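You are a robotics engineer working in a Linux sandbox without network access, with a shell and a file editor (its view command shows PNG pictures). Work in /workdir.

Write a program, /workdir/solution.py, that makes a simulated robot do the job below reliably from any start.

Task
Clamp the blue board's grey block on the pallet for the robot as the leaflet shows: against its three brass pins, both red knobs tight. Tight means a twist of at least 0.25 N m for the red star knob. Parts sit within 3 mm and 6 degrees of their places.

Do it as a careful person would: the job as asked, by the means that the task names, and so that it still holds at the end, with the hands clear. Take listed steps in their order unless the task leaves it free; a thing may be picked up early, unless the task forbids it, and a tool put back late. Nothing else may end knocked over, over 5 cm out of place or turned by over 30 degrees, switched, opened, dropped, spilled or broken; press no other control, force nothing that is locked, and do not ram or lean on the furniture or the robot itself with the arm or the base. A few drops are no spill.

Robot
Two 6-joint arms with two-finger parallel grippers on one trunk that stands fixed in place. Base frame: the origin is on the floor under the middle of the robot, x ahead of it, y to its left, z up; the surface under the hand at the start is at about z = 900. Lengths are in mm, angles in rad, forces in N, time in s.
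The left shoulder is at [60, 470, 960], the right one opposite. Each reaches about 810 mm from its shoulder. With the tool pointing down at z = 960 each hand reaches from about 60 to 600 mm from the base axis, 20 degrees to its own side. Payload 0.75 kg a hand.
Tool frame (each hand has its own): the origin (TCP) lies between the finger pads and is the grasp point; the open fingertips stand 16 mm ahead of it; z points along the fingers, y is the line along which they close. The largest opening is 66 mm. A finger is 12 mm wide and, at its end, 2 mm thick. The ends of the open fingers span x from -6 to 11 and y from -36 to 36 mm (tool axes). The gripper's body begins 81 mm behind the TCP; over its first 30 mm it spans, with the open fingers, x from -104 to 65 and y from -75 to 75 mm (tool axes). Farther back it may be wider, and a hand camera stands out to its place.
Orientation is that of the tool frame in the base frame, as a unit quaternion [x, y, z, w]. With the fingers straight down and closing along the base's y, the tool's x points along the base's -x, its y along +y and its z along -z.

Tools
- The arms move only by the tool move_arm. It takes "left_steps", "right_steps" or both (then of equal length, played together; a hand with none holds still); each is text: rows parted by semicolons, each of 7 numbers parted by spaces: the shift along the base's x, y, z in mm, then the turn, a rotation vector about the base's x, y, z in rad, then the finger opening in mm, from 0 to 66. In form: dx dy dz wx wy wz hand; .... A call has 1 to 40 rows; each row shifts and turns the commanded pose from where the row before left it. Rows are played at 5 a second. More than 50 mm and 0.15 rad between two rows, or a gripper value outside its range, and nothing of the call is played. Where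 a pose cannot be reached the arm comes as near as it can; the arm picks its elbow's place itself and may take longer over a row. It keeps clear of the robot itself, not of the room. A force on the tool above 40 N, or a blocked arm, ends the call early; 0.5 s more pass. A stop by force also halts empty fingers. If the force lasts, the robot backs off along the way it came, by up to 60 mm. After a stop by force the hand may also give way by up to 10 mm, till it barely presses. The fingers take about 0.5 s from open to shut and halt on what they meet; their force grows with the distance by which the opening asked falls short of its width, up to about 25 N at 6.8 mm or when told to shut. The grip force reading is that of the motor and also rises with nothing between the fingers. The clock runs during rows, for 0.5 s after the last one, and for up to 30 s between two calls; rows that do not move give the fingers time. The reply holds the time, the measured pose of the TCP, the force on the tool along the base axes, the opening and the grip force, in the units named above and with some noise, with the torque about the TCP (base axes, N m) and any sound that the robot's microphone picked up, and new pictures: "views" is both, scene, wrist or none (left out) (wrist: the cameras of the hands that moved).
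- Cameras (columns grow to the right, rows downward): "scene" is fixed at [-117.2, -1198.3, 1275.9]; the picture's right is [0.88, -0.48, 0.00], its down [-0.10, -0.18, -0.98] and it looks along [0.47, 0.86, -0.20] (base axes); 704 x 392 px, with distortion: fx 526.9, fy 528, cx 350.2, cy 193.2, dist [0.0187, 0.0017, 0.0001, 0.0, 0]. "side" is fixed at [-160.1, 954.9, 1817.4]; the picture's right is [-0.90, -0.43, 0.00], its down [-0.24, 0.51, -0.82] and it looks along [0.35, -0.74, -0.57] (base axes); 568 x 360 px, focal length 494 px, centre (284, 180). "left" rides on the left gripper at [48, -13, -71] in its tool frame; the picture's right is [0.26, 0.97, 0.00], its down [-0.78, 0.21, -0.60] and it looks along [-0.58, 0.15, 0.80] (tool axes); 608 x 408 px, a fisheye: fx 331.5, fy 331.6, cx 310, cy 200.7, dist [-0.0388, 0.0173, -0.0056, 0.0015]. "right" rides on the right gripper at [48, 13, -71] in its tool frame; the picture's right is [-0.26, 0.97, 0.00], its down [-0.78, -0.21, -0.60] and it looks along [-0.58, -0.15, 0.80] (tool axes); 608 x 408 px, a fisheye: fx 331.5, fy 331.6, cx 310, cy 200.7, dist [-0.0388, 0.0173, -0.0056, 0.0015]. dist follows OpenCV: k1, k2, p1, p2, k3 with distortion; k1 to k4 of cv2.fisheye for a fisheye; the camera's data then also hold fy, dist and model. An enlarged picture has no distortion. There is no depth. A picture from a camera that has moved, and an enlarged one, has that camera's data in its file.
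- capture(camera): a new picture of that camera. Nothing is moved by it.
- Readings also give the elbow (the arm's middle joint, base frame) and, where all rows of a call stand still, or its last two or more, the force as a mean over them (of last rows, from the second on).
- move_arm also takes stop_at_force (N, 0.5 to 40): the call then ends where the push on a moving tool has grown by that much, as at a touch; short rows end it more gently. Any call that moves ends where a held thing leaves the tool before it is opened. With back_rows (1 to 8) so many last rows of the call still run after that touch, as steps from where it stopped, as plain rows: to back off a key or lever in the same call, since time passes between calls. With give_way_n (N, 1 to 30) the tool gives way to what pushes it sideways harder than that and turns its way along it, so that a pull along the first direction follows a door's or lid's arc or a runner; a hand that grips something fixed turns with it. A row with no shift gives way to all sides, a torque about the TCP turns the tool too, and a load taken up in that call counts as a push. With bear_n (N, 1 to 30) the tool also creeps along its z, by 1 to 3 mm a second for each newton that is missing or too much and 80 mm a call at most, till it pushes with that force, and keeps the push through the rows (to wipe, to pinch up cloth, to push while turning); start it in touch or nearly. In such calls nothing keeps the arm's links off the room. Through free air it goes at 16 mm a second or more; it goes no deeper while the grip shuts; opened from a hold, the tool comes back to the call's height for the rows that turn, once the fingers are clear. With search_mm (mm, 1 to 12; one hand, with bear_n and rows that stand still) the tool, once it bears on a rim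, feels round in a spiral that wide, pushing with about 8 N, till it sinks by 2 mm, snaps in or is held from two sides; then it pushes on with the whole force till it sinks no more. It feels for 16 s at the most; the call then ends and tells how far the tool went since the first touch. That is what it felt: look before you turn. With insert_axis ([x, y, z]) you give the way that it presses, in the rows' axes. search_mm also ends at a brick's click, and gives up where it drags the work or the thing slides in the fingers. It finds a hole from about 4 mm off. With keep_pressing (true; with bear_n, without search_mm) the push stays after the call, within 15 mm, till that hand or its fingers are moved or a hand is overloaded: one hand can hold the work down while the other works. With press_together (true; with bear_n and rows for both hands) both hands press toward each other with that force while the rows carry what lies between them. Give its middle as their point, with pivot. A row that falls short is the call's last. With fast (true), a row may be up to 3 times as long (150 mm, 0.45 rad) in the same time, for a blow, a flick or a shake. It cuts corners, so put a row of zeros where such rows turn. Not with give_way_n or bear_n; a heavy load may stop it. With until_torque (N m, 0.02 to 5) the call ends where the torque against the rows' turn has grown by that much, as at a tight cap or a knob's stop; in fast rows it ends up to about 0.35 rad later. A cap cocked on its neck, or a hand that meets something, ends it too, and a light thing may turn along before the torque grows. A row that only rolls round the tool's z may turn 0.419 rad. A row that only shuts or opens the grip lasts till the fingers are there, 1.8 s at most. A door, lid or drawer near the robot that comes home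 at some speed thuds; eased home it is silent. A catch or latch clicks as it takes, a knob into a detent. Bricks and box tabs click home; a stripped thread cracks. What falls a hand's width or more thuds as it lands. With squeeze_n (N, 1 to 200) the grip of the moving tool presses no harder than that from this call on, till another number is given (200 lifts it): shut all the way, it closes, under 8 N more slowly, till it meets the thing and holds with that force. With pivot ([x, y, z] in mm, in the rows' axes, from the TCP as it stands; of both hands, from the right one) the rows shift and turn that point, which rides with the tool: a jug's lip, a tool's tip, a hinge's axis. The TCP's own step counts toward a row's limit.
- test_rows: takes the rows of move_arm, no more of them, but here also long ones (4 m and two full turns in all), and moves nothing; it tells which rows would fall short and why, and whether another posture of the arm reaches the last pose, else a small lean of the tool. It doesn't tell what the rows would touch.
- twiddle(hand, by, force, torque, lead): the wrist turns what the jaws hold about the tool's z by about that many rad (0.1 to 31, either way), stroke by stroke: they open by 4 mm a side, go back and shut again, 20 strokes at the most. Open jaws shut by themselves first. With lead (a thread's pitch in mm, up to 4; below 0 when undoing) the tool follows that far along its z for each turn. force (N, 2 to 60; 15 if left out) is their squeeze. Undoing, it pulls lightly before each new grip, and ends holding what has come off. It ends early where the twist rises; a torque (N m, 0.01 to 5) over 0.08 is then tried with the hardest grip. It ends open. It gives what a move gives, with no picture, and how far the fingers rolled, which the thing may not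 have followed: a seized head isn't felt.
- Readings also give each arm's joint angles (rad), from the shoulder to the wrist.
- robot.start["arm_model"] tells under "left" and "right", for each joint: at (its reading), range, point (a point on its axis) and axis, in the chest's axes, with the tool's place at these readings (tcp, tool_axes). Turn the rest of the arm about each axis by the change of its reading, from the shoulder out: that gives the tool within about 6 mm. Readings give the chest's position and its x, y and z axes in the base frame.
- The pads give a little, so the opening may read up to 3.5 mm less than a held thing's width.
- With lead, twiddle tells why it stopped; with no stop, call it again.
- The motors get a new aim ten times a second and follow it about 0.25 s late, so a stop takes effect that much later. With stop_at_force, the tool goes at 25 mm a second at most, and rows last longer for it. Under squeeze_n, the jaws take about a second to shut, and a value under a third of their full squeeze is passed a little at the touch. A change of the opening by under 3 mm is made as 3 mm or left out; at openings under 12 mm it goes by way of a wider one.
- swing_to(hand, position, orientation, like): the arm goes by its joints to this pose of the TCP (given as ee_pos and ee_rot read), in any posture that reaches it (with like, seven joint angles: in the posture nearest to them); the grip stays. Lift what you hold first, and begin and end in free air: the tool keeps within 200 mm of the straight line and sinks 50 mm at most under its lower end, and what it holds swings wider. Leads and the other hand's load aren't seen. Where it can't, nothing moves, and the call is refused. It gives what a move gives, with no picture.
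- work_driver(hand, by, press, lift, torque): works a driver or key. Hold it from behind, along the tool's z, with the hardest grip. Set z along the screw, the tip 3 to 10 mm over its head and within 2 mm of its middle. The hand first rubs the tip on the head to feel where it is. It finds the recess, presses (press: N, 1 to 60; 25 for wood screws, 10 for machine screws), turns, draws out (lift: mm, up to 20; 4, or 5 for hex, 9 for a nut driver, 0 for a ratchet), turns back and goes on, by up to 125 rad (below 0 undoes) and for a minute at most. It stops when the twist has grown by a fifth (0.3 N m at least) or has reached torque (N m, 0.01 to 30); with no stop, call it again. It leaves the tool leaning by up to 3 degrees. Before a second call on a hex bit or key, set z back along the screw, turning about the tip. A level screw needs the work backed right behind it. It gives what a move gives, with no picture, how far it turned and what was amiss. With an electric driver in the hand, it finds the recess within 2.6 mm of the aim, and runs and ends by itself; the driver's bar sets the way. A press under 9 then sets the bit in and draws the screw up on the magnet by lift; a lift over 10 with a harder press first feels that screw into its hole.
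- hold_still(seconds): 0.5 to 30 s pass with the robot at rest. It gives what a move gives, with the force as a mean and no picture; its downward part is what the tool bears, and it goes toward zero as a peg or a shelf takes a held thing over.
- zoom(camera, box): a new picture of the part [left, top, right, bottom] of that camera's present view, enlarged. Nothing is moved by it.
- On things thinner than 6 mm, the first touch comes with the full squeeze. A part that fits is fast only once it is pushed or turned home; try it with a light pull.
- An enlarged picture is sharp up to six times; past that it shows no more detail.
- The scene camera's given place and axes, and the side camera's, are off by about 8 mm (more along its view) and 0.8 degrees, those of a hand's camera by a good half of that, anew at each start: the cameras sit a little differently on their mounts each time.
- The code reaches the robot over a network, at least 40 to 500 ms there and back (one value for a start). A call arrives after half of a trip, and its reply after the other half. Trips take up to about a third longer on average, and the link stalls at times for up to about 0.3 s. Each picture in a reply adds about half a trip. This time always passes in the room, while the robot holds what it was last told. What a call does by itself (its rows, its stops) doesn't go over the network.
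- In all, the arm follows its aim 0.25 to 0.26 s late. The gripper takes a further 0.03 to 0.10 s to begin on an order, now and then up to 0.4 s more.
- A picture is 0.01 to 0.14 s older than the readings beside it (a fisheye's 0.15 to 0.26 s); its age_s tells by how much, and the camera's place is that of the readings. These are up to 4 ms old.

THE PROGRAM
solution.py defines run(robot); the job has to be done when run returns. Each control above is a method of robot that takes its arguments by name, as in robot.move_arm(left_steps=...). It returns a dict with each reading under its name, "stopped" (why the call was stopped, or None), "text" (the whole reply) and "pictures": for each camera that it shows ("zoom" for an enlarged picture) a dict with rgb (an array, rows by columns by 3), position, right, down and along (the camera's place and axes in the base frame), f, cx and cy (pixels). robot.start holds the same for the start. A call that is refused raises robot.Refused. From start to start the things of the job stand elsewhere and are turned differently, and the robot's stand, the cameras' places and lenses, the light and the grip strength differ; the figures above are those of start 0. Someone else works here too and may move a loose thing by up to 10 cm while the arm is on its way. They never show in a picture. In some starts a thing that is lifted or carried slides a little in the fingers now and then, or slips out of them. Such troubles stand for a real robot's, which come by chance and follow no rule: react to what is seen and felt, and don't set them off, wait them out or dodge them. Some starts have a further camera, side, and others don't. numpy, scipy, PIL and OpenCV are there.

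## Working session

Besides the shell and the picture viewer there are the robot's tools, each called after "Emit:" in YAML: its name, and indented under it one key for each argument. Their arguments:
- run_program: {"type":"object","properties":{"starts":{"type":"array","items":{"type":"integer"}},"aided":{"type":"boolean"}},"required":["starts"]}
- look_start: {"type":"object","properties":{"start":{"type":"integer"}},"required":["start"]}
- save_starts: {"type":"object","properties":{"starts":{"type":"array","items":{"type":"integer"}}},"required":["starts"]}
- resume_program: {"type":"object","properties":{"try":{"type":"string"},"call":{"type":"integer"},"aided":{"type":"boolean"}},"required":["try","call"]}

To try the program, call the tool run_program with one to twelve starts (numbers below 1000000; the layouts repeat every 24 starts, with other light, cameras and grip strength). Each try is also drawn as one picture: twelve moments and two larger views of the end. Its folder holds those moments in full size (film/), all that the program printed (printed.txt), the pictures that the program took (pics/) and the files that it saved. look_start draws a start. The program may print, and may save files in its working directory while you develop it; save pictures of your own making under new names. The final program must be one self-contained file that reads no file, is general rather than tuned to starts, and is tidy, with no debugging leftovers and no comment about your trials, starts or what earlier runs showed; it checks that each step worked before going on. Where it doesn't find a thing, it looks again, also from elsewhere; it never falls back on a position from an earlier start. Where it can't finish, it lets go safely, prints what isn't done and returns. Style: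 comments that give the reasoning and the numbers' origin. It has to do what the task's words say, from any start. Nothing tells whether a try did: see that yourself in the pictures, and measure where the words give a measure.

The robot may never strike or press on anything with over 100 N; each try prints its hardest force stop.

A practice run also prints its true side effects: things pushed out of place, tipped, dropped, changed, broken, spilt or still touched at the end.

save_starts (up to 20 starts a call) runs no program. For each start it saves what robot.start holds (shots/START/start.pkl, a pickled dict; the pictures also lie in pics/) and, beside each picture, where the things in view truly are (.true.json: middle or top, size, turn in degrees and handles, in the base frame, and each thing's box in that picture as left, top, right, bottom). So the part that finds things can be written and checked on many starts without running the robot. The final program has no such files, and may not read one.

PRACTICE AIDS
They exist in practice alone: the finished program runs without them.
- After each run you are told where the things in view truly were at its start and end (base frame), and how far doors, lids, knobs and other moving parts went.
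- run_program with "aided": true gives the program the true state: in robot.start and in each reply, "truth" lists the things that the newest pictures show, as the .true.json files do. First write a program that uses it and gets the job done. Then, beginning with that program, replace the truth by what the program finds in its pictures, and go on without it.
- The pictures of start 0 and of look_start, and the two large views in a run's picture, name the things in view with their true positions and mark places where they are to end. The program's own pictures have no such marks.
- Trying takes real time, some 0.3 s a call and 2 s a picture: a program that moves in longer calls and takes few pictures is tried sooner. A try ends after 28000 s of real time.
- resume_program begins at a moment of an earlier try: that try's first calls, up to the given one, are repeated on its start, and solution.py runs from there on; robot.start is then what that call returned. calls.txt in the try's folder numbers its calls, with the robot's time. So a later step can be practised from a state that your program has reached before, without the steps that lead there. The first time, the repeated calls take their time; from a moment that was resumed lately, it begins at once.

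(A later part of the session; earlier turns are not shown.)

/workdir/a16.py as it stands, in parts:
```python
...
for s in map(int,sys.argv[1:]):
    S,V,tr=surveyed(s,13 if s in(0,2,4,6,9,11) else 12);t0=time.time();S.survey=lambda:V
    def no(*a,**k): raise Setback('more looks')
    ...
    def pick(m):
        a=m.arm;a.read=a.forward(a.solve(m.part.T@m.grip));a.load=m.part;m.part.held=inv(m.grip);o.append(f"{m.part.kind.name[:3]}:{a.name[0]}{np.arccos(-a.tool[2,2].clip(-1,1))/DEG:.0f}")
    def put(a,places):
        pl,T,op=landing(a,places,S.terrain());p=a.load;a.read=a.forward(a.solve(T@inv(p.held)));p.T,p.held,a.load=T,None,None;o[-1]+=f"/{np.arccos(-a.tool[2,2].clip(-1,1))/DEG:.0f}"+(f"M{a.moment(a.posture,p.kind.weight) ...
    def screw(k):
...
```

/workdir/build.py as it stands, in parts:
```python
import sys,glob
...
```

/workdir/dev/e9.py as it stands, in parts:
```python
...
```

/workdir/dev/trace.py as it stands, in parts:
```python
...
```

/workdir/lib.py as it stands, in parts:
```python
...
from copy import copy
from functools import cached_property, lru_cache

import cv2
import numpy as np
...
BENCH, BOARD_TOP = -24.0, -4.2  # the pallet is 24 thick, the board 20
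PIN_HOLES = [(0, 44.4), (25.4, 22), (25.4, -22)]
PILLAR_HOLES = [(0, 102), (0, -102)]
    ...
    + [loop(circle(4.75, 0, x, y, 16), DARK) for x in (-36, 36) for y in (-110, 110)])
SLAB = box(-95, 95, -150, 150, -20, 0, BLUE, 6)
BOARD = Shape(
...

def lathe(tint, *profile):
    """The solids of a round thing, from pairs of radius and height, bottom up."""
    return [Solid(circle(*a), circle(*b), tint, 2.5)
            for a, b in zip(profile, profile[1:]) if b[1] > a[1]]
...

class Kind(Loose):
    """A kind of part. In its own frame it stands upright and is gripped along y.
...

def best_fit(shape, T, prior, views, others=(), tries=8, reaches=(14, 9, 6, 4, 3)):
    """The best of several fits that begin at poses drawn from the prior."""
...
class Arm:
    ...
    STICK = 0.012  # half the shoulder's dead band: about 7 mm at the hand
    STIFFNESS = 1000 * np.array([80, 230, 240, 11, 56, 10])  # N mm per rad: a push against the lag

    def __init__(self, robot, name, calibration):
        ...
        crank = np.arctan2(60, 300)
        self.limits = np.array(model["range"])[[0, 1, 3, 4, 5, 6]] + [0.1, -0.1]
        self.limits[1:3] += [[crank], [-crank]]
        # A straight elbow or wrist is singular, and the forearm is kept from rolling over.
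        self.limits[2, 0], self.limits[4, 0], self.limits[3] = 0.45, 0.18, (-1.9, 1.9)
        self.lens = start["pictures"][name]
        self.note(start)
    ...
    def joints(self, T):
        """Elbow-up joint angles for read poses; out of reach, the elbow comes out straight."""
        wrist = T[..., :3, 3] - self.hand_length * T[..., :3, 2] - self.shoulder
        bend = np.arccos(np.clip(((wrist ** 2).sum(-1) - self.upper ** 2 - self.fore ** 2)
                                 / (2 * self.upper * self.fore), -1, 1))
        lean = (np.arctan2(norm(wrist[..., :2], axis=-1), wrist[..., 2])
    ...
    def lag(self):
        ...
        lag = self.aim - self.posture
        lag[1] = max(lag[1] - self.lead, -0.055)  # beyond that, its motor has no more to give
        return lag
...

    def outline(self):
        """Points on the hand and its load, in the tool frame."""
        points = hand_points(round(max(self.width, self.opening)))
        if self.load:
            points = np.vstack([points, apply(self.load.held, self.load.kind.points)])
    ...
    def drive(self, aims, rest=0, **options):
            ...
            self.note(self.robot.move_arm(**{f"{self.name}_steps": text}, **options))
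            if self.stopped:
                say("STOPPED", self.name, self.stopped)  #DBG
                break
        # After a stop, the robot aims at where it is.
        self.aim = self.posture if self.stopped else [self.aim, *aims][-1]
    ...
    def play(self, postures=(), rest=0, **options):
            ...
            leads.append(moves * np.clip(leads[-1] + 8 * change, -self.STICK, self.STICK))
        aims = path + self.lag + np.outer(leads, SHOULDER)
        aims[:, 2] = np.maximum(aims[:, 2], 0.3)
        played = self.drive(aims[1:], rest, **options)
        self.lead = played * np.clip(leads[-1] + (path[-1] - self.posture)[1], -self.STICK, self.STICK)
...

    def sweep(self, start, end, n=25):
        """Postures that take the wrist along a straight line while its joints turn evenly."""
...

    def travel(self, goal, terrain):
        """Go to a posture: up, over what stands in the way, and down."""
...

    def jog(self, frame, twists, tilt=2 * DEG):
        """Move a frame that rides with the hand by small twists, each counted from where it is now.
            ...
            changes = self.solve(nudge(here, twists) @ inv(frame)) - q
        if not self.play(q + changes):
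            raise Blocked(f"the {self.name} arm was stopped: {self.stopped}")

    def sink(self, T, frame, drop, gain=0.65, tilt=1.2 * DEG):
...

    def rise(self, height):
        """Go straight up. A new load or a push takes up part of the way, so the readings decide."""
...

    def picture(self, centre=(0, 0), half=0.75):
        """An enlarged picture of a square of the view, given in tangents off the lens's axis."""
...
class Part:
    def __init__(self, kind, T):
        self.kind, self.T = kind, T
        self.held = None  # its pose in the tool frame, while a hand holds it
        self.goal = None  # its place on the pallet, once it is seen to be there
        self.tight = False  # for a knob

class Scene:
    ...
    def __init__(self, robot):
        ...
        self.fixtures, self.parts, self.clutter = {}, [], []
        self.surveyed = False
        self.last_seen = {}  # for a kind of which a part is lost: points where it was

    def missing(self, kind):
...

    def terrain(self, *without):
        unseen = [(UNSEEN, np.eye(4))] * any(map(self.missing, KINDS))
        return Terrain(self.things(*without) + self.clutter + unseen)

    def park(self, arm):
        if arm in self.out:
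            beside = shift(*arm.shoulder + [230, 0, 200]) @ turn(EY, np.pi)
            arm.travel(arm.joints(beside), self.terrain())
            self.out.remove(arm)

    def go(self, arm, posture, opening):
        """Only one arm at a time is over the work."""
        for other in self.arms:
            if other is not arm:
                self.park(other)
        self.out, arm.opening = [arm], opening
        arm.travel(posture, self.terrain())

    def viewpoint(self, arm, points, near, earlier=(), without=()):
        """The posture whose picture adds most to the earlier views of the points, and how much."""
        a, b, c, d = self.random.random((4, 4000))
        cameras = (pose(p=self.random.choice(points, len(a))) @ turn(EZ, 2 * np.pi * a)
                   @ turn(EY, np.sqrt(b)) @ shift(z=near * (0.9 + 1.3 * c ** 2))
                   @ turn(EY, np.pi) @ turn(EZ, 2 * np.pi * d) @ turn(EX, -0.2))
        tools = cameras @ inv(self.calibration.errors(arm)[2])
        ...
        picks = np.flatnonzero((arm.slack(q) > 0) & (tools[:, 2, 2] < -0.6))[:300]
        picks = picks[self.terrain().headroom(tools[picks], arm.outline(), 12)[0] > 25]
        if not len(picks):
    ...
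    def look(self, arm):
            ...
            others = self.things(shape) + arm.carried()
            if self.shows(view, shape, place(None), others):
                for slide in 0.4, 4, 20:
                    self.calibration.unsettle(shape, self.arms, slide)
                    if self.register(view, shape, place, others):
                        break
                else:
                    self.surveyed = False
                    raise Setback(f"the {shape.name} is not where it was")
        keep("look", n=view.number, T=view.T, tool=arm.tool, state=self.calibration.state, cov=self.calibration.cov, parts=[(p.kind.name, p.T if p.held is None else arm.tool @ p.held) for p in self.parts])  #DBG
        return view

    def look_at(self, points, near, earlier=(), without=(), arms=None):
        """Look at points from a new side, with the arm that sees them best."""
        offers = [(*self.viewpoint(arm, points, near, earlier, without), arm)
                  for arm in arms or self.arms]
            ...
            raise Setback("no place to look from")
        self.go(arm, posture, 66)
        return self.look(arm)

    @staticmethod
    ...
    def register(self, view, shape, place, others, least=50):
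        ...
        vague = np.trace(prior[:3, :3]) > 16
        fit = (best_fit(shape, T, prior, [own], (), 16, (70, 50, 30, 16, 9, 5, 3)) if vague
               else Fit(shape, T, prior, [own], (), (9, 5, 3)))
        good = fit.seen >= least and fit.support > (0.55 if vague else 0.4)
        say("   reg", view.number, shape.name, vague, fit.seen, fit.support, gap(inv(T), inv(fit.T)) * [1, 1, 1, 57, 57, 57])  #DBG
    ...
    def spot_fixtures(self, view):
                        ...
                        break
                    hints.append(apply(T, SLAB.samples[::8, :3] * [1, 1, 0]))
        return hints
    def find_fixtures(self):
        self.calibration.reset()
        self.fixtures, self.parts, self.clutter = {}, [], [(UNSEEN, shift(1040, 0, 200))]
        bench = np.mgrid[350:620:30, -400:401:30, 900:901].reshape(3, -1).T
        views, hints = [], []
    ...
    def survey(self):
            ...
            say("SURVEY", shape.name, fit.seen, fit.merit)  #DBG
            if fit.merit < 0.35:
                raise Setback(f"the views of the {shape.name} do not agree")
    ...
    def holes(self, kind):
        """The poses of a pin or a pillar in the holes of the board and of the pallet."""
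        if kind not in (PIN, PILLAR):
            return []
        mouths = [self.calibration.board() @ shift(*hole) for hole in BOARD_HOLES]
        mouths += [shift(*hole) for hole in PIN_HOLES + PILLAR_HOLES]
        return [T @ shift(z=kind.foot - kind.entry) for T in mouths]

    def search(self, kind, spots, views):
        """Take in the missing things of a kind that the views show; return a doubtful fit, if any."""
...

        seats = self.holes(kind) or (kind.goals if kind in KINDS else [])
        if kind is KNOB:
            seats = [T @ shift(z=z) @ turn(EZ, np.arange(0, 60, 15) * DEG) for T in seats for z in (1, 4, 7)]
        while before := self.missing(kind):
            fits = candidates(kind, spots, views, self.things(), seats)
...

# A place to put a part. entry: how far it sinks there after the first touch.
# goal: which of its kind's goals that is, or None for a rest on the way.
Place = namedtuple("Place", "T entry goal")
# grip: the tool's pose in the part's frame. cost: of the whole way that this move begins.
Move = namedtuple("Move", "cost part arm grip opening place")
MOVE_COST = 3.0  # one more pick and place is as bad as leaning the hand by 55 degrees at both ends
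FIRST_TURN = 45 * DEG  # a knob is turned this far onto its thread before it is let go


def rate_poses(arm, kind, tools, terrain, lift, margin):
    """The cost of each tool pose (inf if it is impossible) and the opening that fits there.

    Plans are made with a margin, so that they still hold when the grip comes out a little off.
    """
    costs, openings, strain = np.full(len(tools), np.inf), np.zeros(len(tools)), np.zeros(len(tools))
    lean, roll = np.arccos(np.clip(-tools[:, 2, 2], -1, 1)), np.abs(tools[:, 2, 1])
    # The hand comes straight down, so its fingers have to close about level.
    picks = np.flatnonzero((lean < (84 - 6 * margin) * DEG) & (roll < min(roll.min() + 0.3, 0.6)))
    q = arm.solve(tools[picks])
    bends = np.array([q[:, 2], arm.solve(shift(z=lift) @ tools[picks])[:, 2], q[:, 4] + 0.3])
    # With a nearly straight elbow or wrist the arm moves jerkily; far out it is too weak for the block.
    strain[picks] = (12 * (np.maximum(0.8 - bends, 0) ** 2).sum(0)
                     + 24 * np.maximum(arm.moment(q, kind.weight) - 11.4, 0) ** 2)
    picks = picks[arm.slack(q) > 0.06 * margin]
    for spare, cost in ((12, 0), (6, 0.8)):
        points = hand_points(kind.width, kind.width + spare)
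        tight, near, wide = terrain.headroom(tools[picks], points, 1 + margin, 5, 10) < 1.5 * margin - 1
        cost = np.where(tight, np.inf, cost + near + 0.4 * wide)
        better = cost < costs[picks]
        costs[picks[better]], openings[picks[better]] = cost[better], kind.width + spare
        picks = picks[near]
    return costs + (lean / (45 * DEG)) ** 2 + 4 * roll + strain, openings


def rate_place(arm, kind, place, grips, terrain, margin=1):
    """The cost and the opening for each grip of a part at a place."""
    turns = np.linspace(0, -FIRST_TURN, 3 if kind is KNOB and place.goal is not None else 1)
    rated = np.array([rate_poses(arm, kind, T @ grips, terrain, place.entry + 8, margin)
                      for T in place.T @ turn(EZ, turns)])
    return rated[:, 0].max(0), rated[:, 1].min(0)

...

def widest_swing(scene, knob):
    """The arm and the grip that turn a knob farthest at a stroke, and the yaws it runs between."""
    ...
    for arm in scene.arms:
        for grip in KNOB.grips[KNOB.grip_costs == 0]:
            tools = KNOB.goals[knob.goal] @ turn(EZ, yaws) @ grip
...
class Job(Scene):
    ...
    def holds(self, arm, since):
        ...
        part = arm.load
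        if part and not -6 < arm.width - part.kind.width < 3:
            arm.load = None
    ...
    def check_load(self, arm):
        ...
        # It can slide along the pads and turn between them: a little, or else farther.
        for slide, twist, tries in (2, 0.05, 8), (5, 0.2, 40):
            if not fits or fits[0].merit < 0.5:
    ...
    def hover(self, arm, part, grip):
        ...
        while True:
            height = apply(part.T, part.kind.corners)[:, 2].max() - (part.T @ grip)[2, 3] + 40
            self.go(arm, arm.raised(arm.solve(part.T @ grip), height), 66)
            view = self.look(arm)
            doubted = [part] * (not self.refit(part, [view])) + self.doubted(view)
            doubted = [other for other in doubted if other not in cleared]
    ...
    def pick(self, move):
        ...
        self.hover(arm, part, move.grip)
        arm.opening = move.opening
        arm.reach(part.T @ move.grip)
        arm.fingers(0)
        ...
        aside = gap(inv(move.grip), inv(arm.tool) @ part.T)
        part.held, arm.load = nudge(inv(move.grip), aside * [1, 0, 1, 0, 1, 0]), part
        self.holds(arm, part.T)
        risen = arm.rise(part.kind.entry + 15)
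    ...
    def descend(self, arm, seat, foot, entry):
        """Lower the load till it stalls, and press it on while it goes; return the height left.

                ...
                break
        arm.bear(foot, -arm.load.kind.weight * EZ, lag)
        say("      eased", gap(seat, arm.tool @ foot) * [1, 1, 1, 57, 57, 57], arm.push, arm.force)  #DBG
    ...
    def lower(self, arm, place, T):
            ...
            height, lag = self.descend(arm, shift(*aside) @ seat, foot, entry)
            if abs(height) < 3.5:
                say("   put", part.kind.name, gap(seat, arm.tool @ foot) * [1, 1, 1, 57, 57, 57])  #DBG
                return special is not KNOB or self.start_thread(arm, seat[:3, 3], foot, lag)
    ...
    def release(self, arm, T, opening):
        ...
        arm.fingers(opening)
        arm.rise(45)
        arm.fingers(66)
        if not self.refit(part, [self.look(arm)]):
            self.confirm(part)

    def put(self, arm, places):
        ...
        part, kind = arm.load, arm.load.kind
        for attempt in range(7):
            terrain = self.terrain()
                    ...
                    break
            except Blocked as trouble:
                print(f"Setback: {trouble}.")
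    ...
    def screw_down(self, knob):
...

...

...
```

```bash
cd /workdir; export OMP_NUM_THREADS=1 OPENBLAS_NUM_THREADS=1; python3 - <<'E'
from ed import sub
sub(10,"from functools import cached_property, lru_cache\n","from functools import cached_property, lru_cache\nfrom itertools import permutations\n")
sub(25,"PIN_HOLES = [(0, 44.4), (25.4, 22), (25.4, -22)]","PIN_HOLES = [(25.4, 22), (25.4, -22), (0, 44.4)]  # the one between the others comes first",
('SLAB = box(','\n\ndef lathe'),'''# The board's sides may lie in deep shade, so only its top is sure to be blue.
SLAB = box(-95, 95, -150, 150, -20, 0, ANY, 12)
BOARD = Shape(
    "board", [SLAB] + [box(-80, 18, y - 3, y + 3, 0, 7) for y in (-111, -65)], drawn=[SLAB], slack=0.8,
    marks=[loop(oblong(-95, 95, -150, 150, 0), BLUE, 6)]
    + [loop(circle(5.5, -0.55, x, y, 16), DARK) for x, y in BOARD_HOLES])
''',
('class Kind(Loose):','KINDS = '),'''def grasp(width, holds, frame=np.eye(4), leans=np.arange(-180, 180, 7.5)):
    """Grips that close along a frame's y on that width, as rows of pose, width and cost.

    holds: x, z and cost of the places to grip. The fingertips, 16 mm ahead of the TCP
    and 2.5 mm aside, should reach well past them.
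    """
    return [(frame @ shift(x, 0, z) @ turn(EY, np.pi + lean * DEG) @ shift(-2.5, 0, past - 16),
             width, cost + shallow)
            for x, z, cost in holds for past, shallow in ((9, 0), (4.5, 0.6)) for lean in leans]


class Kind(Loose):
    """A kind of part, which stands upright in its own frame.

    weight: in N. goals: its places on the pallet. entry: how far it sinks there after the
    first touch. sides: the ways in which it may be laid down on a flat surface.
    """

    def __init__(self, name, solids, weight, grips, goals, entry, sides, **more):
        super().__init__(name, solids, **more)
        self.weight, self.goals, self.entry, self.sides = weight, goals, entry, sides
        self.grips, self.widths, self.grip_costs = (np.array(column) for column in zip(*grips))


UPRIGHT, TOPPLED, FROM_ABOVE = np.eye(4), turn(EY, np.pi / 2), np.arange(-75, 76, 7.5)
PIN = Kind(
    "pin", lathe(ANY, (3.9, -26), (4.85, -25), (4.85, -12), (8, -12), (8, 10.5), (6.9, 12)),
    weight=0.5, turns=24, flips=False, colour=(YELLOW, 0.07), sides=[TOPPLED],
    grips=grasp(16, [(0, 4, 0)], leans=np.arange(-105, 106, 7.5))
    + grasp(16, [(0, -4, 0.5)], leans=np.arange(105, 256, 15))
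    + sum((grasp(38, [(0, 0, 2)], shift(z=-7) @ turn(EX, way * np.pi / 2), [0]) for way in (1, -1)), []),
    goals=[shift(x, y, 12) for x, y in PIN_HOLES], entry=14)
BLOCK = Kind(
    "block", [box(-36, 36, -17, 17, -32, 32)],
    weight=4.2, turns=2, flips=True, sides=[UPRIGHT, TOPPLED],
    grips=grasp(34, [(0, 12, 0), (0, 22, 0.3), (12, 22, 1), (-12, 22, 1)], leans=FROM_ABOVE)
    + grasp(34, [(12, 8, 1)], leans=np.arange(15, 106, 7.5))
    + grasp(34, [(-12, 8, 1)], leans=-np.arange(15, 106, 7.5))
    + grasp(64, [(15, 4, 3)], turn(EX, np.pi / 2), np.arange(0, 76, 7.5))
    + grasp(64, [(-15, 4, 3)], turn(EX, np.pi / 2), -np.arange(0, 76, 7.5)),
    goals=[shift(0.4, 0.4, 32) @ turn(EZ, np.pi / 2)], entry=0)
PILLAR = Kind(
    "pillar", lathe(ANY, (3.9, -43), (4.85, -42), (4.85, -32), (11, -32),
                    (11, 32), (4.85, 32), (4.85, 42), (3.9, 43)),
    weight=2, turns=24, flips=True, sides=[TOPPLED],
    grips=grasp(22, [(0, 18, 0), (0, 5, 0.2)], leans=np.arange(-90, 91, 7.5)),
    goals=[shift(x, y, 32) for x, y in PILLAR_HOLES], entry=11)
STRAP = Kind(
    "strap", [Solid(strap_outline(-6), strap_outline(6), ANY, 3)],
    marks=[loop(circle(6.55, z, x, 0, 16), ANY) for x in (0, -36) for z in (-6, 6)],
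    weight=2, turns=1, flips=True, colour=(DARK, -0.76), sides=[UPRIGHT],
    grips=grasp(26, [(-3, 1, 0), (-3, 4, 0.2), (-18, 2, 0.5), (12, 2, 0.5), (20, 2, 1.5)], leans=FROM_ABOVE)
    + grasp(26, [(3, 1, 0.2), (3, 4, 0.4), (18, 2, 0.7), (-12, 2, 0.7)], turn(EZ, np.pi), FROM_ABOVE),
    goals=[shift(x, y, 70) @ turn(EZ, -np.sign(y) * np.pi / 2) for x, y in STUDS], entry=21)
KNOB = Kind(
    "knob", [rod(20, -8, 8), rod(10.5, -22, -8)],
    drawn=[Solid(star_outline(-8), star_outline(8), RED, 3).rims(), rod(10.5, -22, -8)], slack=3.8,
    weight=0.3, turns=6, flips=False, colour=(RED, 0.3), sides=[UPRIGHT, TOPPLED],
    grips=grasp(39, [(0, 1, 0)]) + grasp(39, [(0, 0, 1)], turn(EZ, np.pi / 6), np.arange(-180, 180, 15)),
    goals=[shift(x, y, 98) for x, y in STUDS], entry=9)
''')
sub(30,('def best_fit',None),'''def best_fit(shape, T, prior, views, others=(), tries=4, reaches=(14, 9, 6, 4, 3)):
    """The best of several fits, begun at poses drawn from the prior and then close round the best."""
    random, begin = np.random.default_rng(0), T
    for far, askew, reaches in (15, 0.3, reaches), (8, 0.015, reaches[-4:]):
        scatter = np.linalg.inv(np.linalg.inv(prior) + np.linalg.inv(spread([far] * 3 + [askew] * 3)))
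        twists = random.normal(size=(tries, 6)) @ np.linalg.cholesky(scatter).T
        best = max((Fit(shape, T, prior, views, others, reaches, start)
                    for start in [begin, *nudge(begin, twists[1:])]), key=lambda fit: fit.merit)
        begin = best.T
    return best
''')
sub(40,'''        self.limits = np.array(model["range"])[[0, 1, 3, 4, 5, 6]] + [0.1, -0.1]
        self.limits[1:3] += [[crank], [-crank]]
        # A straight elbow or wrist is singular, and the forearm is kept from rolling over.
        self.limits[2, 0], self.limits[4, 0], self.limits[3] = 0.45, 0.18, (-1.9, 1.9)
''','''        self.range = np.array(model["range"])[[0, 1, 3, 4, 5, 6]] + [0.04, -0.04]
        self.range[1:3] += [[crank], [-crank]]
        # Plans keep to narrower limits: the upper arm stays off the robot's back, a straight
        # elbow or wrist is singular, and the forearm is kept from rolling over.
        self.limits = self.range + [0.06, -0.06]
        self.limits[1:5, 0], self.limits[3, 1] = (-0.6, 0.45, -1.9, 0.18), 1.9
''',
"out of reach, the elbow comes out straight.","out of reach, the elbow stays bent by 0.3.",
"/ (2 * self.upper * self.fore), -1, 1))","/ (2 * self.upper * self.fore), -1, np.cos(0.3)))",
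"self.lead, -0.055)","self.lead, -0.08)",
'''    STIFFNESS =''','''    STRAY, SAG = 20, 22  # how far aside and how far below its way a travelling hand may get
    STIFFNESS =''',
('    def outline(self):','        if self.load:'),'''    def outline(self, opening):
        """Points on the hand, as it is and at that opening, and on its load, in the tool frame."""
        points = hand_points(round(self.width), max(round(self.width), opening))
''',
('            if self.stopped:\n                say("STOPPED"','        # After a stop'),'''            if self.stopped or norm(gap(self.read, poses[-1])[:3]) > 50 and first + 40 >= len(rows):
                self.stopped = self.stopped or "it fell short"
                say("STOPPED", self.name, self.stopped, self.reply["text"][:400] * (len(self.stopped) < 20))  #DBG
                break
''',
'''        aims = path + self.lag + np.outer(leads, SHOULDER)
        aims[:, 2] = np.maximum(aims[:, 2], 0.3)
''','''        aims = np.clip(path + self.lag + np.outer(leads, SHOULDER), *self.range.T)
''',
"def sweep(self, start, end, n=25)","def sweep(self, start, end, n=33)",
('    def travel(self, goal','    def jog('),'''    def settle(self):
        """A stop shifts the robot's aim unseen; in free air no joint truly lags by over 0.025."""
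        self.aim = self.posture + np.clip(self.lag, -0.025, 0.025) + self.lead * SHOULDER

    def travel(self, goal, opening, terrain):
        """Go up, over what stands in the way, and as far down to a posture as is safe at speed."""
        path, points = self.sweep(self.posture, goal), self.outline(opening)
        heights = np.zeros(len(path))
        for _ in range(30):
            lack = self.SAG - terrain.headroom(self.tool_at(self.raised(path, heights)), points, self.STRAY)[0]
            if lack.max() < 1:
                break
            heights += np.clip(lack, 0, 15)
        else:
            raise Setback("no clear way for the hand")
        # No dips between two obstacles.
        level = self.forward(path)[:, 2, 3]
        crest = np.where(heights > 0, level + heights, 0)
        crest = np.minimum(np.maximum.accumulate(crest), np.maximum.accumulate(crest[::-1])[::-1])
        route = self.raised(path, np.maximum(heights, crest - level))
        self.rise(heights[0], 12)
        self.opening = opening
        self.settle()
        self.insist(self.follow(route, 22 if self.load else 32, rest=2))
        self.settle()

    def insist(self, played):
        if not played:
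            raise Blocked(f"the {self.name} arm was stopped: {self.stopped}")

''',
'''        if not self.play(q + changes):
            raise Blocked(f"the {self.name} arm was stopped: {self.stopped}")
''','''        self.insist(self.play(q + changes))
''',
('    def rise(self, height):','    def picture('),'''    def rise(self, height, short=4):
        """Go straight up. A new load or a push takes up part of the way, so the readings decide."""
        start = self.posture
        for _ in range(4):
            done = self.read[2, 3] - self.forward(start)[2, 3]
            if done < height - short:
                steps = np.linspace(done, height, 7)[1:]
                self.insist(self.follow(self.raised(np.tile(start, (6, 1)), steps), 12, rest=1))
        return done

''')
sub(50,('    def terrain(self','    def viewpoint('),'''    def terrain(self, *without):
        """What the hands keep clear of. A part that stands on its peg falls at a touch, so it gets 6 mm more."""
        unseen = [(UNSEEN, np.eye(4))] * any(map(self.missing, KINDS))
        berths = [(kind, shift(*aside) @ T) for kind, T in self.things(*without)
                  if abs(T[2, 2]) > 0.95 and min(norm((self.holes(kind) - T)[:, :3, 3], axis=1), default=0) > 7
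                  for aside in circle(6, 4, n=6)]
        return Terrain(self.things(*without) + self.clutter + unseen + berths)

    def park(self, arm):
        if arm in self.out:
            beside = shift(*arm.shoulder + [230, 0, 200]) @ turn(EY, np.pi)
            arm.travel(arm.joints(beside), arm.opening, self.terrain())
            self.out.remove(arm)

    def go(self, arm, posture, opening=66):
        """Go to a posture, or over it, and look. Only one arm at a time is over the work."""
        for other in self.arms:
            if other is not arm:
                self.park(other)
        self.out = [arm]
        arm.travel(posture, opening, self.terrain())
        return self.look(arm)

''',
"arm.outline(), 12)[0] > 25]","arm.outline(66), arm.STRAY)[0] > arm.SAG]",
('            if self.shows(view, shape, place(None), others):\n                for slide','        keep("look"'),'''            if self.shows(view, shape, place(None), others):
                self.misfits[shape] += 1
                settled = self.calibration.cov
                for slide in 0, 4, 20:
                    self.calibration.unsettle(shape, self.arms, slide)
                    if self.register(view, shape, place, others):
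                        self.misfits[shape] = 0
                        break
                    self.calibration.cov = settled
                # One view may be spoilt by a shadow or a glare; three running are not.
                if self.misfits[shape] == 3:
                    self.surveyed = False
                    raise Setback(f"the {shape.name} is not where it was")
''',
'''        self.go(arm, posture, 66)
        return self.look(arm)
''','''        return self.go(arm, posture)
''',
"(), 16, (70, 50","(), 9, (70, 50",
"good = fit.seen >= least and fit.support > (0.55 if vague else 0.4)","good = fit.seen >= least and fit.support > 0.4 + vague * 20 / fit.seen",
'''        self.surveyed = False
        self.last_seen''','''        self.surveyed = False
        self.misfits = {}  # for each fixture: the views in a row that it did not fit
        self.last_seen''',
'''        self.calibration.reset()
''','''        self.calibration.reset()
        self.misfits = {PALLET: 0, BOARD: 0}
''',
"if fit.merit < 0.35:","if fit.merit < 0.28:",
"SLAB.samples[::8, :3] * [1, 1, 0]","BOARD.marks[0][::4, :3]",
('        if kind not in (PIN, PILLAR):','    def search('),'''        if kind not in (PIN, PILLAR):
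            return np.zeros((0, 4, 4))
        mouths = [self.calibration.board() @ shift(*hole) for hole in BOARD_HOLES]
        mouths += [shift(*hole) for hole in PIN_HOLES + PILLAR_HOLES]
        return mouths @ shift(z=kind.foot - kind.entry)

''',
('        seats = self.holes(kind) or','        while before'),'''        seats = [*self.holes(kind), *shift(z=5) @ self.holes(kind)] or (kind.goals if kind in KINDS else [])
        if kind is KNOB:
            seats = [T @ shift(z=z) @ turn(EZ, np.arange(0, 60, 15) * DEG) for T in seats for z in (1, 4, 7)]
''',
'''        self.held = None  # its pose in the tool frame, while a hand holds it
''','''        self.held = None  # its pose in the tool frame, while a hand holds it
        self.width = None  # between the fingers that hold it
''')
sub(60,('# A place to put a part.','def widest_swing'),'''# A place to put a part. entry: how far it sinks there after the first touch.
# goal: which of its kind's goals that is, or None for a rest on the way.
Place = namedtuple("Place", "T entry goal cost", defaults=[0])
# grip: the tool's pose in the part's frame. cost: of the whole way that this move begins.
Move = namedtuple("Move", "cost part arm grip width opening place")
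MOVE_COST = 3.0  # one more pick and place is as bad as leaning the hand by 55 degrees at both ends
FIRST_TURN = 45 * DEG  # a knob is turned this far onto its thread before it is let go


def rate_poses(arm, kind, tools, widths, terrain, lift, margin):
    """The cost of each tool pose (inf if it is impossible) and the opening that fits there.

    Plans are made with a margin, so that they still hold when the grip comes out a little off.
    """
    costs, openings, strain = np.full(len(tools), np.inf), np.zeros(len(tools)), np.zeros(len(tools))
    lean, roll = np.arccos(np.clip(-tools[:, 2, 2], -1, 1)), np.abs(tools[:, 2, 1])
    # The hand comes straight down, so its fingers have to close about level.
    level = np.flatnonzero((lean < (84 - 6 * margin) * DEG) & (roll < 0.55))
    q = arm.solve(tools[level])
    bends = np.array([q[:, 2], arm.solve(shift(z=lift) @ tools[level])[:, 2], q[:, 4] + 0.3])
    # With a nearly straight elbow or wrist the arm moves jerkily; far out it is too weak for the block.
    strain[level] = (12 * (np.maximum(0.8 - bends, 0) ** 2).sum(0)
                     + 24 * np.maximum(arm.moment(q, kind.weight) - 11.4, 0) ** 2)
    for width in np.unique(widths):
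        picks = level[(arm.slack(q) > 0.06 * margin) & (widths[level] == width)]
        for spare, cost in ((12, 0), (6, 0.8)):
            opening = min(width + spare, 66)
            points = hand_points(width, opening)
            tight, near, wide = terrain.headroom(tools[picks], points, 1 + margin, 5, 10) < 1.5 * margin - 1
            cost = np.where(tight, np.inf, cost + 1.5 * near + 0.4 * wide)
            better = cost < costs[picks]
            costs[picks[better]], openings[picks[better]] = cost[better], opening
            picks = picks[near]
    return costs + (lean / (45 * DEG)) ** 2 + 6 * roll + strain, openings


def rate_place(arm, kind, place, grips, widths, terrain, margin=1):
    """The cost and the opening for each grip of a part at a place."""
    turns = np.linspace(0, -FIRST_TURN, 3 if kind is KNOB and place.goal is not None else 1)
    rated = np.array([rate_poses(arm, kind, T @ grips, widths, terrain, place.entry + 8, margin)
                      for T in place.T @ turn(EZ, turns)])
    return rated[:, 0].max(0) + place.cost, rated[:, 1].min(0)


class Station:
    """A place of a part, with the cheapest twin of each grip for each arm."""

    def __init__(self, arms, kind, place, terrain):
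        grips, widths = (kind.twins[:, None] @ kind.grips).reshape(-1, 4, 4), np.tile(kind.widths, len(kind.twins))
        rated = np.array([rate_place(arm, kind, place, grips, widths, terrain) for arm in arms])
        costs, self.openings = rated.swapaxes(0, 1).reshape(2, len(arms), len(kind.twins), -1)
        self.place, self.costs, self.twins = place, costs.min(1), costs.argmin(1)


def rests(scene, kind, terrain):
    """Free places to put a part down for a new grip or for the other arm."""
    places = [Place(T, kind.entry, None) for T in scene.holes(kind) if terrain.height(T[:3, 3], 12) < 1]
    board = scene.calibration.board()
    # On the board, or on the bench before the pallet, no nearer its edge than the board lies.
    front = apply(board, SLAB.corners)[:, 0].min()
    x, y, yaw = np.random.default_rng(0).uniform(-1, 1, (3, 600))
    for side in kind.sides:
        height = -apply(side, kind.corners)[:, 2].min()
        for T, half in ((board, (70, 125)), (shift(front + 45, 0, BENCH), (5, 125))):
            poses = T @ shift(x * half[0], y * half[1], height) @ turn(EZ, np.pi * yaw) @ side
            under = apply(poses, kind.points)
            flat = (terrain.height(under) > T[2, 3] - 1) & (terrain.height(under, 10) < T[2, 3] + 1)
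            # What can roll is laid so that it would roll along the bench, not off it.
            safe = flat.all(1) & ((np.abs(poses[:, 1, 2]) < 0.7) | (kind is BLOCK))
            places += [Place(spot, 0, None, 1.5 * (side is TOPPLED)) for spot in poses[safe][:25]]
    return places


def plan(scene, part, wishes, variety=0):
    """For each list of places, the first move on the part's cheapest way to one; its cost may be inf.

    variety scatters the grips' costs, so that a way that has failed is not tried for ever.
    """
    kind, terrain = part.kind, scene.terrain(part)
    grip_costs = kind.grip_costs + variety * scene.random.random((2, len(kind.grips)))
    start = Station(scene.arms, kind, Place(part.T, kind.entry * kind.round, None), terrain)
    ends = [[Station(scene.arms, kind, place, terrain) for place in wish] for wish in wishes]
    stations = sum(ends, [start])

    def cheapest(ends):
        costs = np.array([station.costs for station in stations])
        legs = np.array([(own + costs + grip_costs).min((1, 2)) for own in costs]) + MOVE_COST
        to_go = np.array([0 if station in ends else np.inf for station in stations])
        for _ in range(3):
            to_go = np.minimum(to_go, (legs + to_go).min(1))
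        end = stations[np.argmin(legs[0] + to_go)]
        arm, grip = np.unravel_index(np.argmin(start.costs + end.costs + grip_costs), start.costs.shape)
        twin = start.twins[arm, grip]
        return Move((legs[0] + to_go).min(), part, scene.arms[arm], kind.twins[twin] @ kind.grips[grip],
                    kind.widths[grip], start.openings[arm, twin, grip], end.place)

    # Rests are rated only where a way over one of them could be the cheaper.
    moves, spare = [*map(cheapest, ends)], rests(scene, kind, terrain)
    for cost in sorted({place.cost for place in spare}):
        if any(move.cost > 2 * (MOVE_COST + cost) + start.costs.min() + min(end.costs.min() for end in own)
               for move, own in zip(moves, ends)):
            stations += [Station(scene.arms, kind, place, terrain) for place in spare if place.cost == cost]
            moves = [*map(cheapest, ends)]
    say("plan", kind.name, part.T[:3, 3].round(), len(stations), *[f"{m.cost:.1f}{m.arm.name[0]}>{m.place.T[:3, 3].round()}" for m in moves])  #DBG
    return moves


def landing(arm, places, terrain):
    """For the load as it sits in the hand: the best of the places, its pose there and the opening."""
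    part, offers = arm.load, []
    grips = part.kind.twins @ inv(part.held)
    for place in places:
        costs, openings = rate_place(arm, part.kind, place, grips, np.full(len(grips), part.width), terrain, 0)
        # Of poses that are about as good, the one that the wrist is nearest to.
        costs += 0.1 * np.abs(arm.solve(place.T @ grips) - arm.posture).max(1)
        offers += zip(costs, [place] * len(costs), place.T @ part.kind.twins, openings)
    cost, *best = min(offers, key=lambda offer: offer[0], default=[np.inf])
    return best if np.isfinite(cost) else None


''',
"for grip in KNOB.grips[KNOB.grip_costs == 0]:","for grip in KNOB.grips[(KNOB.grip_costs == 0) & (KNOB.grips[:, 2, 2] < -0.2)]:")
sub(70,"arm.width - part.kind.width <","arm.width - part.width <",
"(2, 0.05, 8), (5, 0.2, 40)","(2, 0.05, 5), (5, 0.2, 25)",
('            height = apply(part.T, part.kind.corners)[:, 2].max() -','            doubted = [part]'),'''            view = self.go(arm, arm.solve(part.T @ grip))
''',
'''        arm.opening = move.opening
''','''        arm.fingers(move.opening)
''',
"        part.held, arm.load = nudge(inv(move.grip), aside * [1, 0, 1, 0, 1, 0]), part\n","        arm.load, part.held, part.width = part, nudge(inv(move.grip), aside * [1, 0, 1, 0, 1, 0]), move.width\n",
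('        """Lower the load till it stalls','        arm.bear(foot, -arm.load'),'''        """Lower the load till it stalls; return the height left.

        The hand then goes slack, with the lag that it had in free air, which is returned too.
        """
        lag, free = arm.lag, arm.push
        height = due = gap(seat, arm.tool @ foot)[2]
        # In free air, friction may hold the hand back by 10 mm. The last 2.5 mm the load may drop.
        while height > 0.5 and height - due < (14 if height > 2.5 else 4) and arm.push < free + 9:
            # Once it has entered, the hole steers it, and the hand only keeps it upright.
            due = min(due + 0.5, height) - 3
            height = arm.sink(seat, foot, 3, 0.6 * np.repeat([height > entry - 2, 1], 3))[2]
            self.holds(arm, seat)
''',
"            if abs(height) < 3.5:\n","            # A peg that is half in slides home when it is let go.\n            if -3.5 < height < max(3.5, kind.round * entry / 2) and norm(gap(seat, arm.tool @ foot)[:2]) < 5:\n",
('        for attempt in range(7):','            except Blocked'),'''        for attempt in range(8):
            self.check_load(arm)
            terrain = self.terrain()
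            choice = (attempt < 4 and landing(arm, places, terrain)
                      or landing(arm, rests(self, kind, terrain), terrain))
            if not choice:
                raise Setback(f"the {kind.name} sits too badly in the fingers")
            (place, T, opening), since = choice, arm.tool
            over = arm.tool_at(arm.raised(arm.solve(T @ inv(part.held)), 36 if kind is BLOCK else place.entry + 20))
            try:
                self.go(arm, arm.solve(over), 0)
                self.holds(arm, since)
                if arm.tool[2, 3] > over[2, 3] + 20:
                    arm.reach(over, sideways=3, vertical=6)
                    self.look(arm)
                if self.check_load(arm) > 2.5:
                    continue
                if self.lower(arm, place, T):
                    break
''',
('        arm.rise(45)\n','            self.confirm(part)'),'''        if not self.refit(part, [self.go(arm, arm.posture)]):
''',
"abs(arm.width - KNOB.width)","abs(arm.width - KNOB.widths[0])",
('    def advance(self','    def assemble('),'''    def carry(self, move, places=()):
        say("MOVE", move.part.kind.name, move.arm.name, np.arccos(-(move.part.T @ move.grip)[2, 2].clip(-1, 1)) / DEG, move.opening, move.part.T[:3, 3].round(), move.place.T[:3, 3].round())  #DBG
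        self.pick(move)
        self.put(move.arm, [place for place in places if place.goal == move.place.goal] or [move.place])

    def advance(self, kind):
        """Bring a part of this kind one move nearer to a free goal."""
        own = [part for part in self.parts if part.kind is kind]
        spins = turn(EZ, np.arange(0, 60 if kind is KNOB else 1, 15) * DEG)
        wishes = [[Place(T @ spin, kind.entry, number) for spin in spins]
                  for number, T in enumerate(kind.goals) if all(part.goal != number for part in own)]
        offers = [plan(self, part, wishes, max(self.failures - 2, 0)) for part in own if part.goal is None]
        # Share out the goals as cheaply as may be; easy parts go first and so make room for the others.
        moves = min(([offer[n] for n, offer in enumerate(order)] for order in permutations(offers)),
                    key=lambda moves: sum(min(move.cost, 1000) * 0.9 ** n for n, move in enumerate(moves)))
        for move in moves:
            if np.isfinite(move.cost):
                return self.carry(move, sum(wishes, []))
        raise Setback(f"no {kind.name} lies so that it can be gripped")

''',
'''        """What is not done, in words."""
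''','''        """What is not done, in words."""
        self.note_goals()
''',
"arm.load.kind.width + 8)","min(arm.load.width + 8, 66))")
E
python3 build.py dev/e9.py
sed -i 's/surveyed(s,13 if s in(0,2,4,6,9,11) else 12)/surveyed(s,15 if s in(0,1,3,5,9,11) else 13 if s in(2,4,6) else 12)/; s/m.part.held=inv(m.grip);/m.part.held=inv(m.grip);m.part.width=m.width;/; s/o\[-1\]+=f"\//o[-1]+=("L" if pl.cost else "")+f"\//' a16.py
timeout 570 python3 a16.py 9 1 0 3 > o1.txt 2>&1 & timeout 570 python3 a16.py 5 11 2 4 > o2.txt 2>&1; wait; cat o1.txt o2.txt
```

```text
9 knob1 knob1 strap0 strap1 block1 handle0 tin0 pin0 pin1 pin198 pillar0 pillar1 pin:l53/52 pin:r52/52 pin:r60/60 blo:r30L/60M11.4 blo:l15/75M13.0 pil:l53/37 pil:r30/30 str:r0/0 str:l52/53 str:r60/60 kno:r8/7 kno:l45/45 [l52 95] kno:r45/45 [r52 80] 27 40
1 knob1 knob1 strap1 strap1 block1 handle0 tin0 pin0 pin1 pin1 pillar0 pillar2 pin:r31/30 pin:l30/30 pin:r52/52 pin:l45/45 blo:r15/15 blo:l15/15 pil:l14/15 pil:r38/52 str:r15/15 str:l0/0 str:r52/53 kno:r7/8 kno:l8/8 [l0 320] kno:r52/52 [l38 125] 27 61
0 knob2 knob1 strap1 strap1 block0 handle0 pin0 pin1 pin0 pillar1 pillar1 pin:r52/52 pin:r22/23 pin:r37/38 blo:r1/0 blo:l45/45M11.5 pil:l46/45 pil:r23/68 str:r1/0 str:l23/23 str:r30/30 kno:r52/53 [l45 150] kno:r30/30 [r45 125] 31 42
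3 knob2 knob3 strap1 strap2 block1 handle0 tin0 pin1 pin1 pin1 pillar2 pillar1 pin:l30/30 pin:l23/22 pin:l52/52 blo:r22/22 blo:l8/7 pil:r31/60 pil:l30/30 pil:r30/60 str:r0/0 str:l0/0 str:r45/45 kno:r7/8 kno:l8/7 [l0 320] kno:r45/45 [l38 120] 26 64
5 knob3 knob1 strap2 strap2 block2 handle0 tin0 pin2 pin2 pin2 pillar1 pillar1 pin:l30/30 pin:r53/52 pin:l52/52 blo:r23/23 blo:l8/8 pil:l15/15 pil:r37/37 str:r15/15 str:l0/0 str:r52/53 kno:r7/8 kno:l8/8 [l0 320] kno:r52/52 [l38 120] 27 49
11 knob1 knob1 strap1 strap1 block3 handle0 pin3 pin3 pin3 pillar1 pillar2 pin:l22/23 pin:r45/45 pin:l45/45 blo:r0/0 blo:l23/22 pil:r1/0 pil:l37/37 pil:r18/75 str:r0/0 str:l8/7 str:r37/38 kno:r0/0 kno:l15/15 [l23 170] kno:r37/38 [r52 110] 26 62
2 knob1 knob1 strap1 strap1 block1 handle0 pin1 pin1 pin1 pillar2 pillar1 pin:l8/7 pin:l30/30 pin:l45/45 blo:r45/45M11.4 blo:l15/15 pil:l23/22 pil:r53/53M11.4 str:r0/0 str:l30/30 str:r1/0 str:l38/37 kno:r22/23 kno:l7/7 [l8 185] kno:r8/8 kno:l30/30 [l38 115] 27 45
4 knob2 knob2 strap2 strap2 block1 handle0 tin0 pin1 pin1 pin1 pillar2 pillar1 pin:l9/7 pin:l16/15 pin:l30/30 blo:l37/38 pil:l22/22 pil:r0/0 pil:l15/15 str:r1/0 str:l15/15 str:r1/0 str:l15/15 kno:r15/15 kno:l15/15 [l0 320] kno:r14/15 kno:l15/15 [l23 175] 31 44
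```

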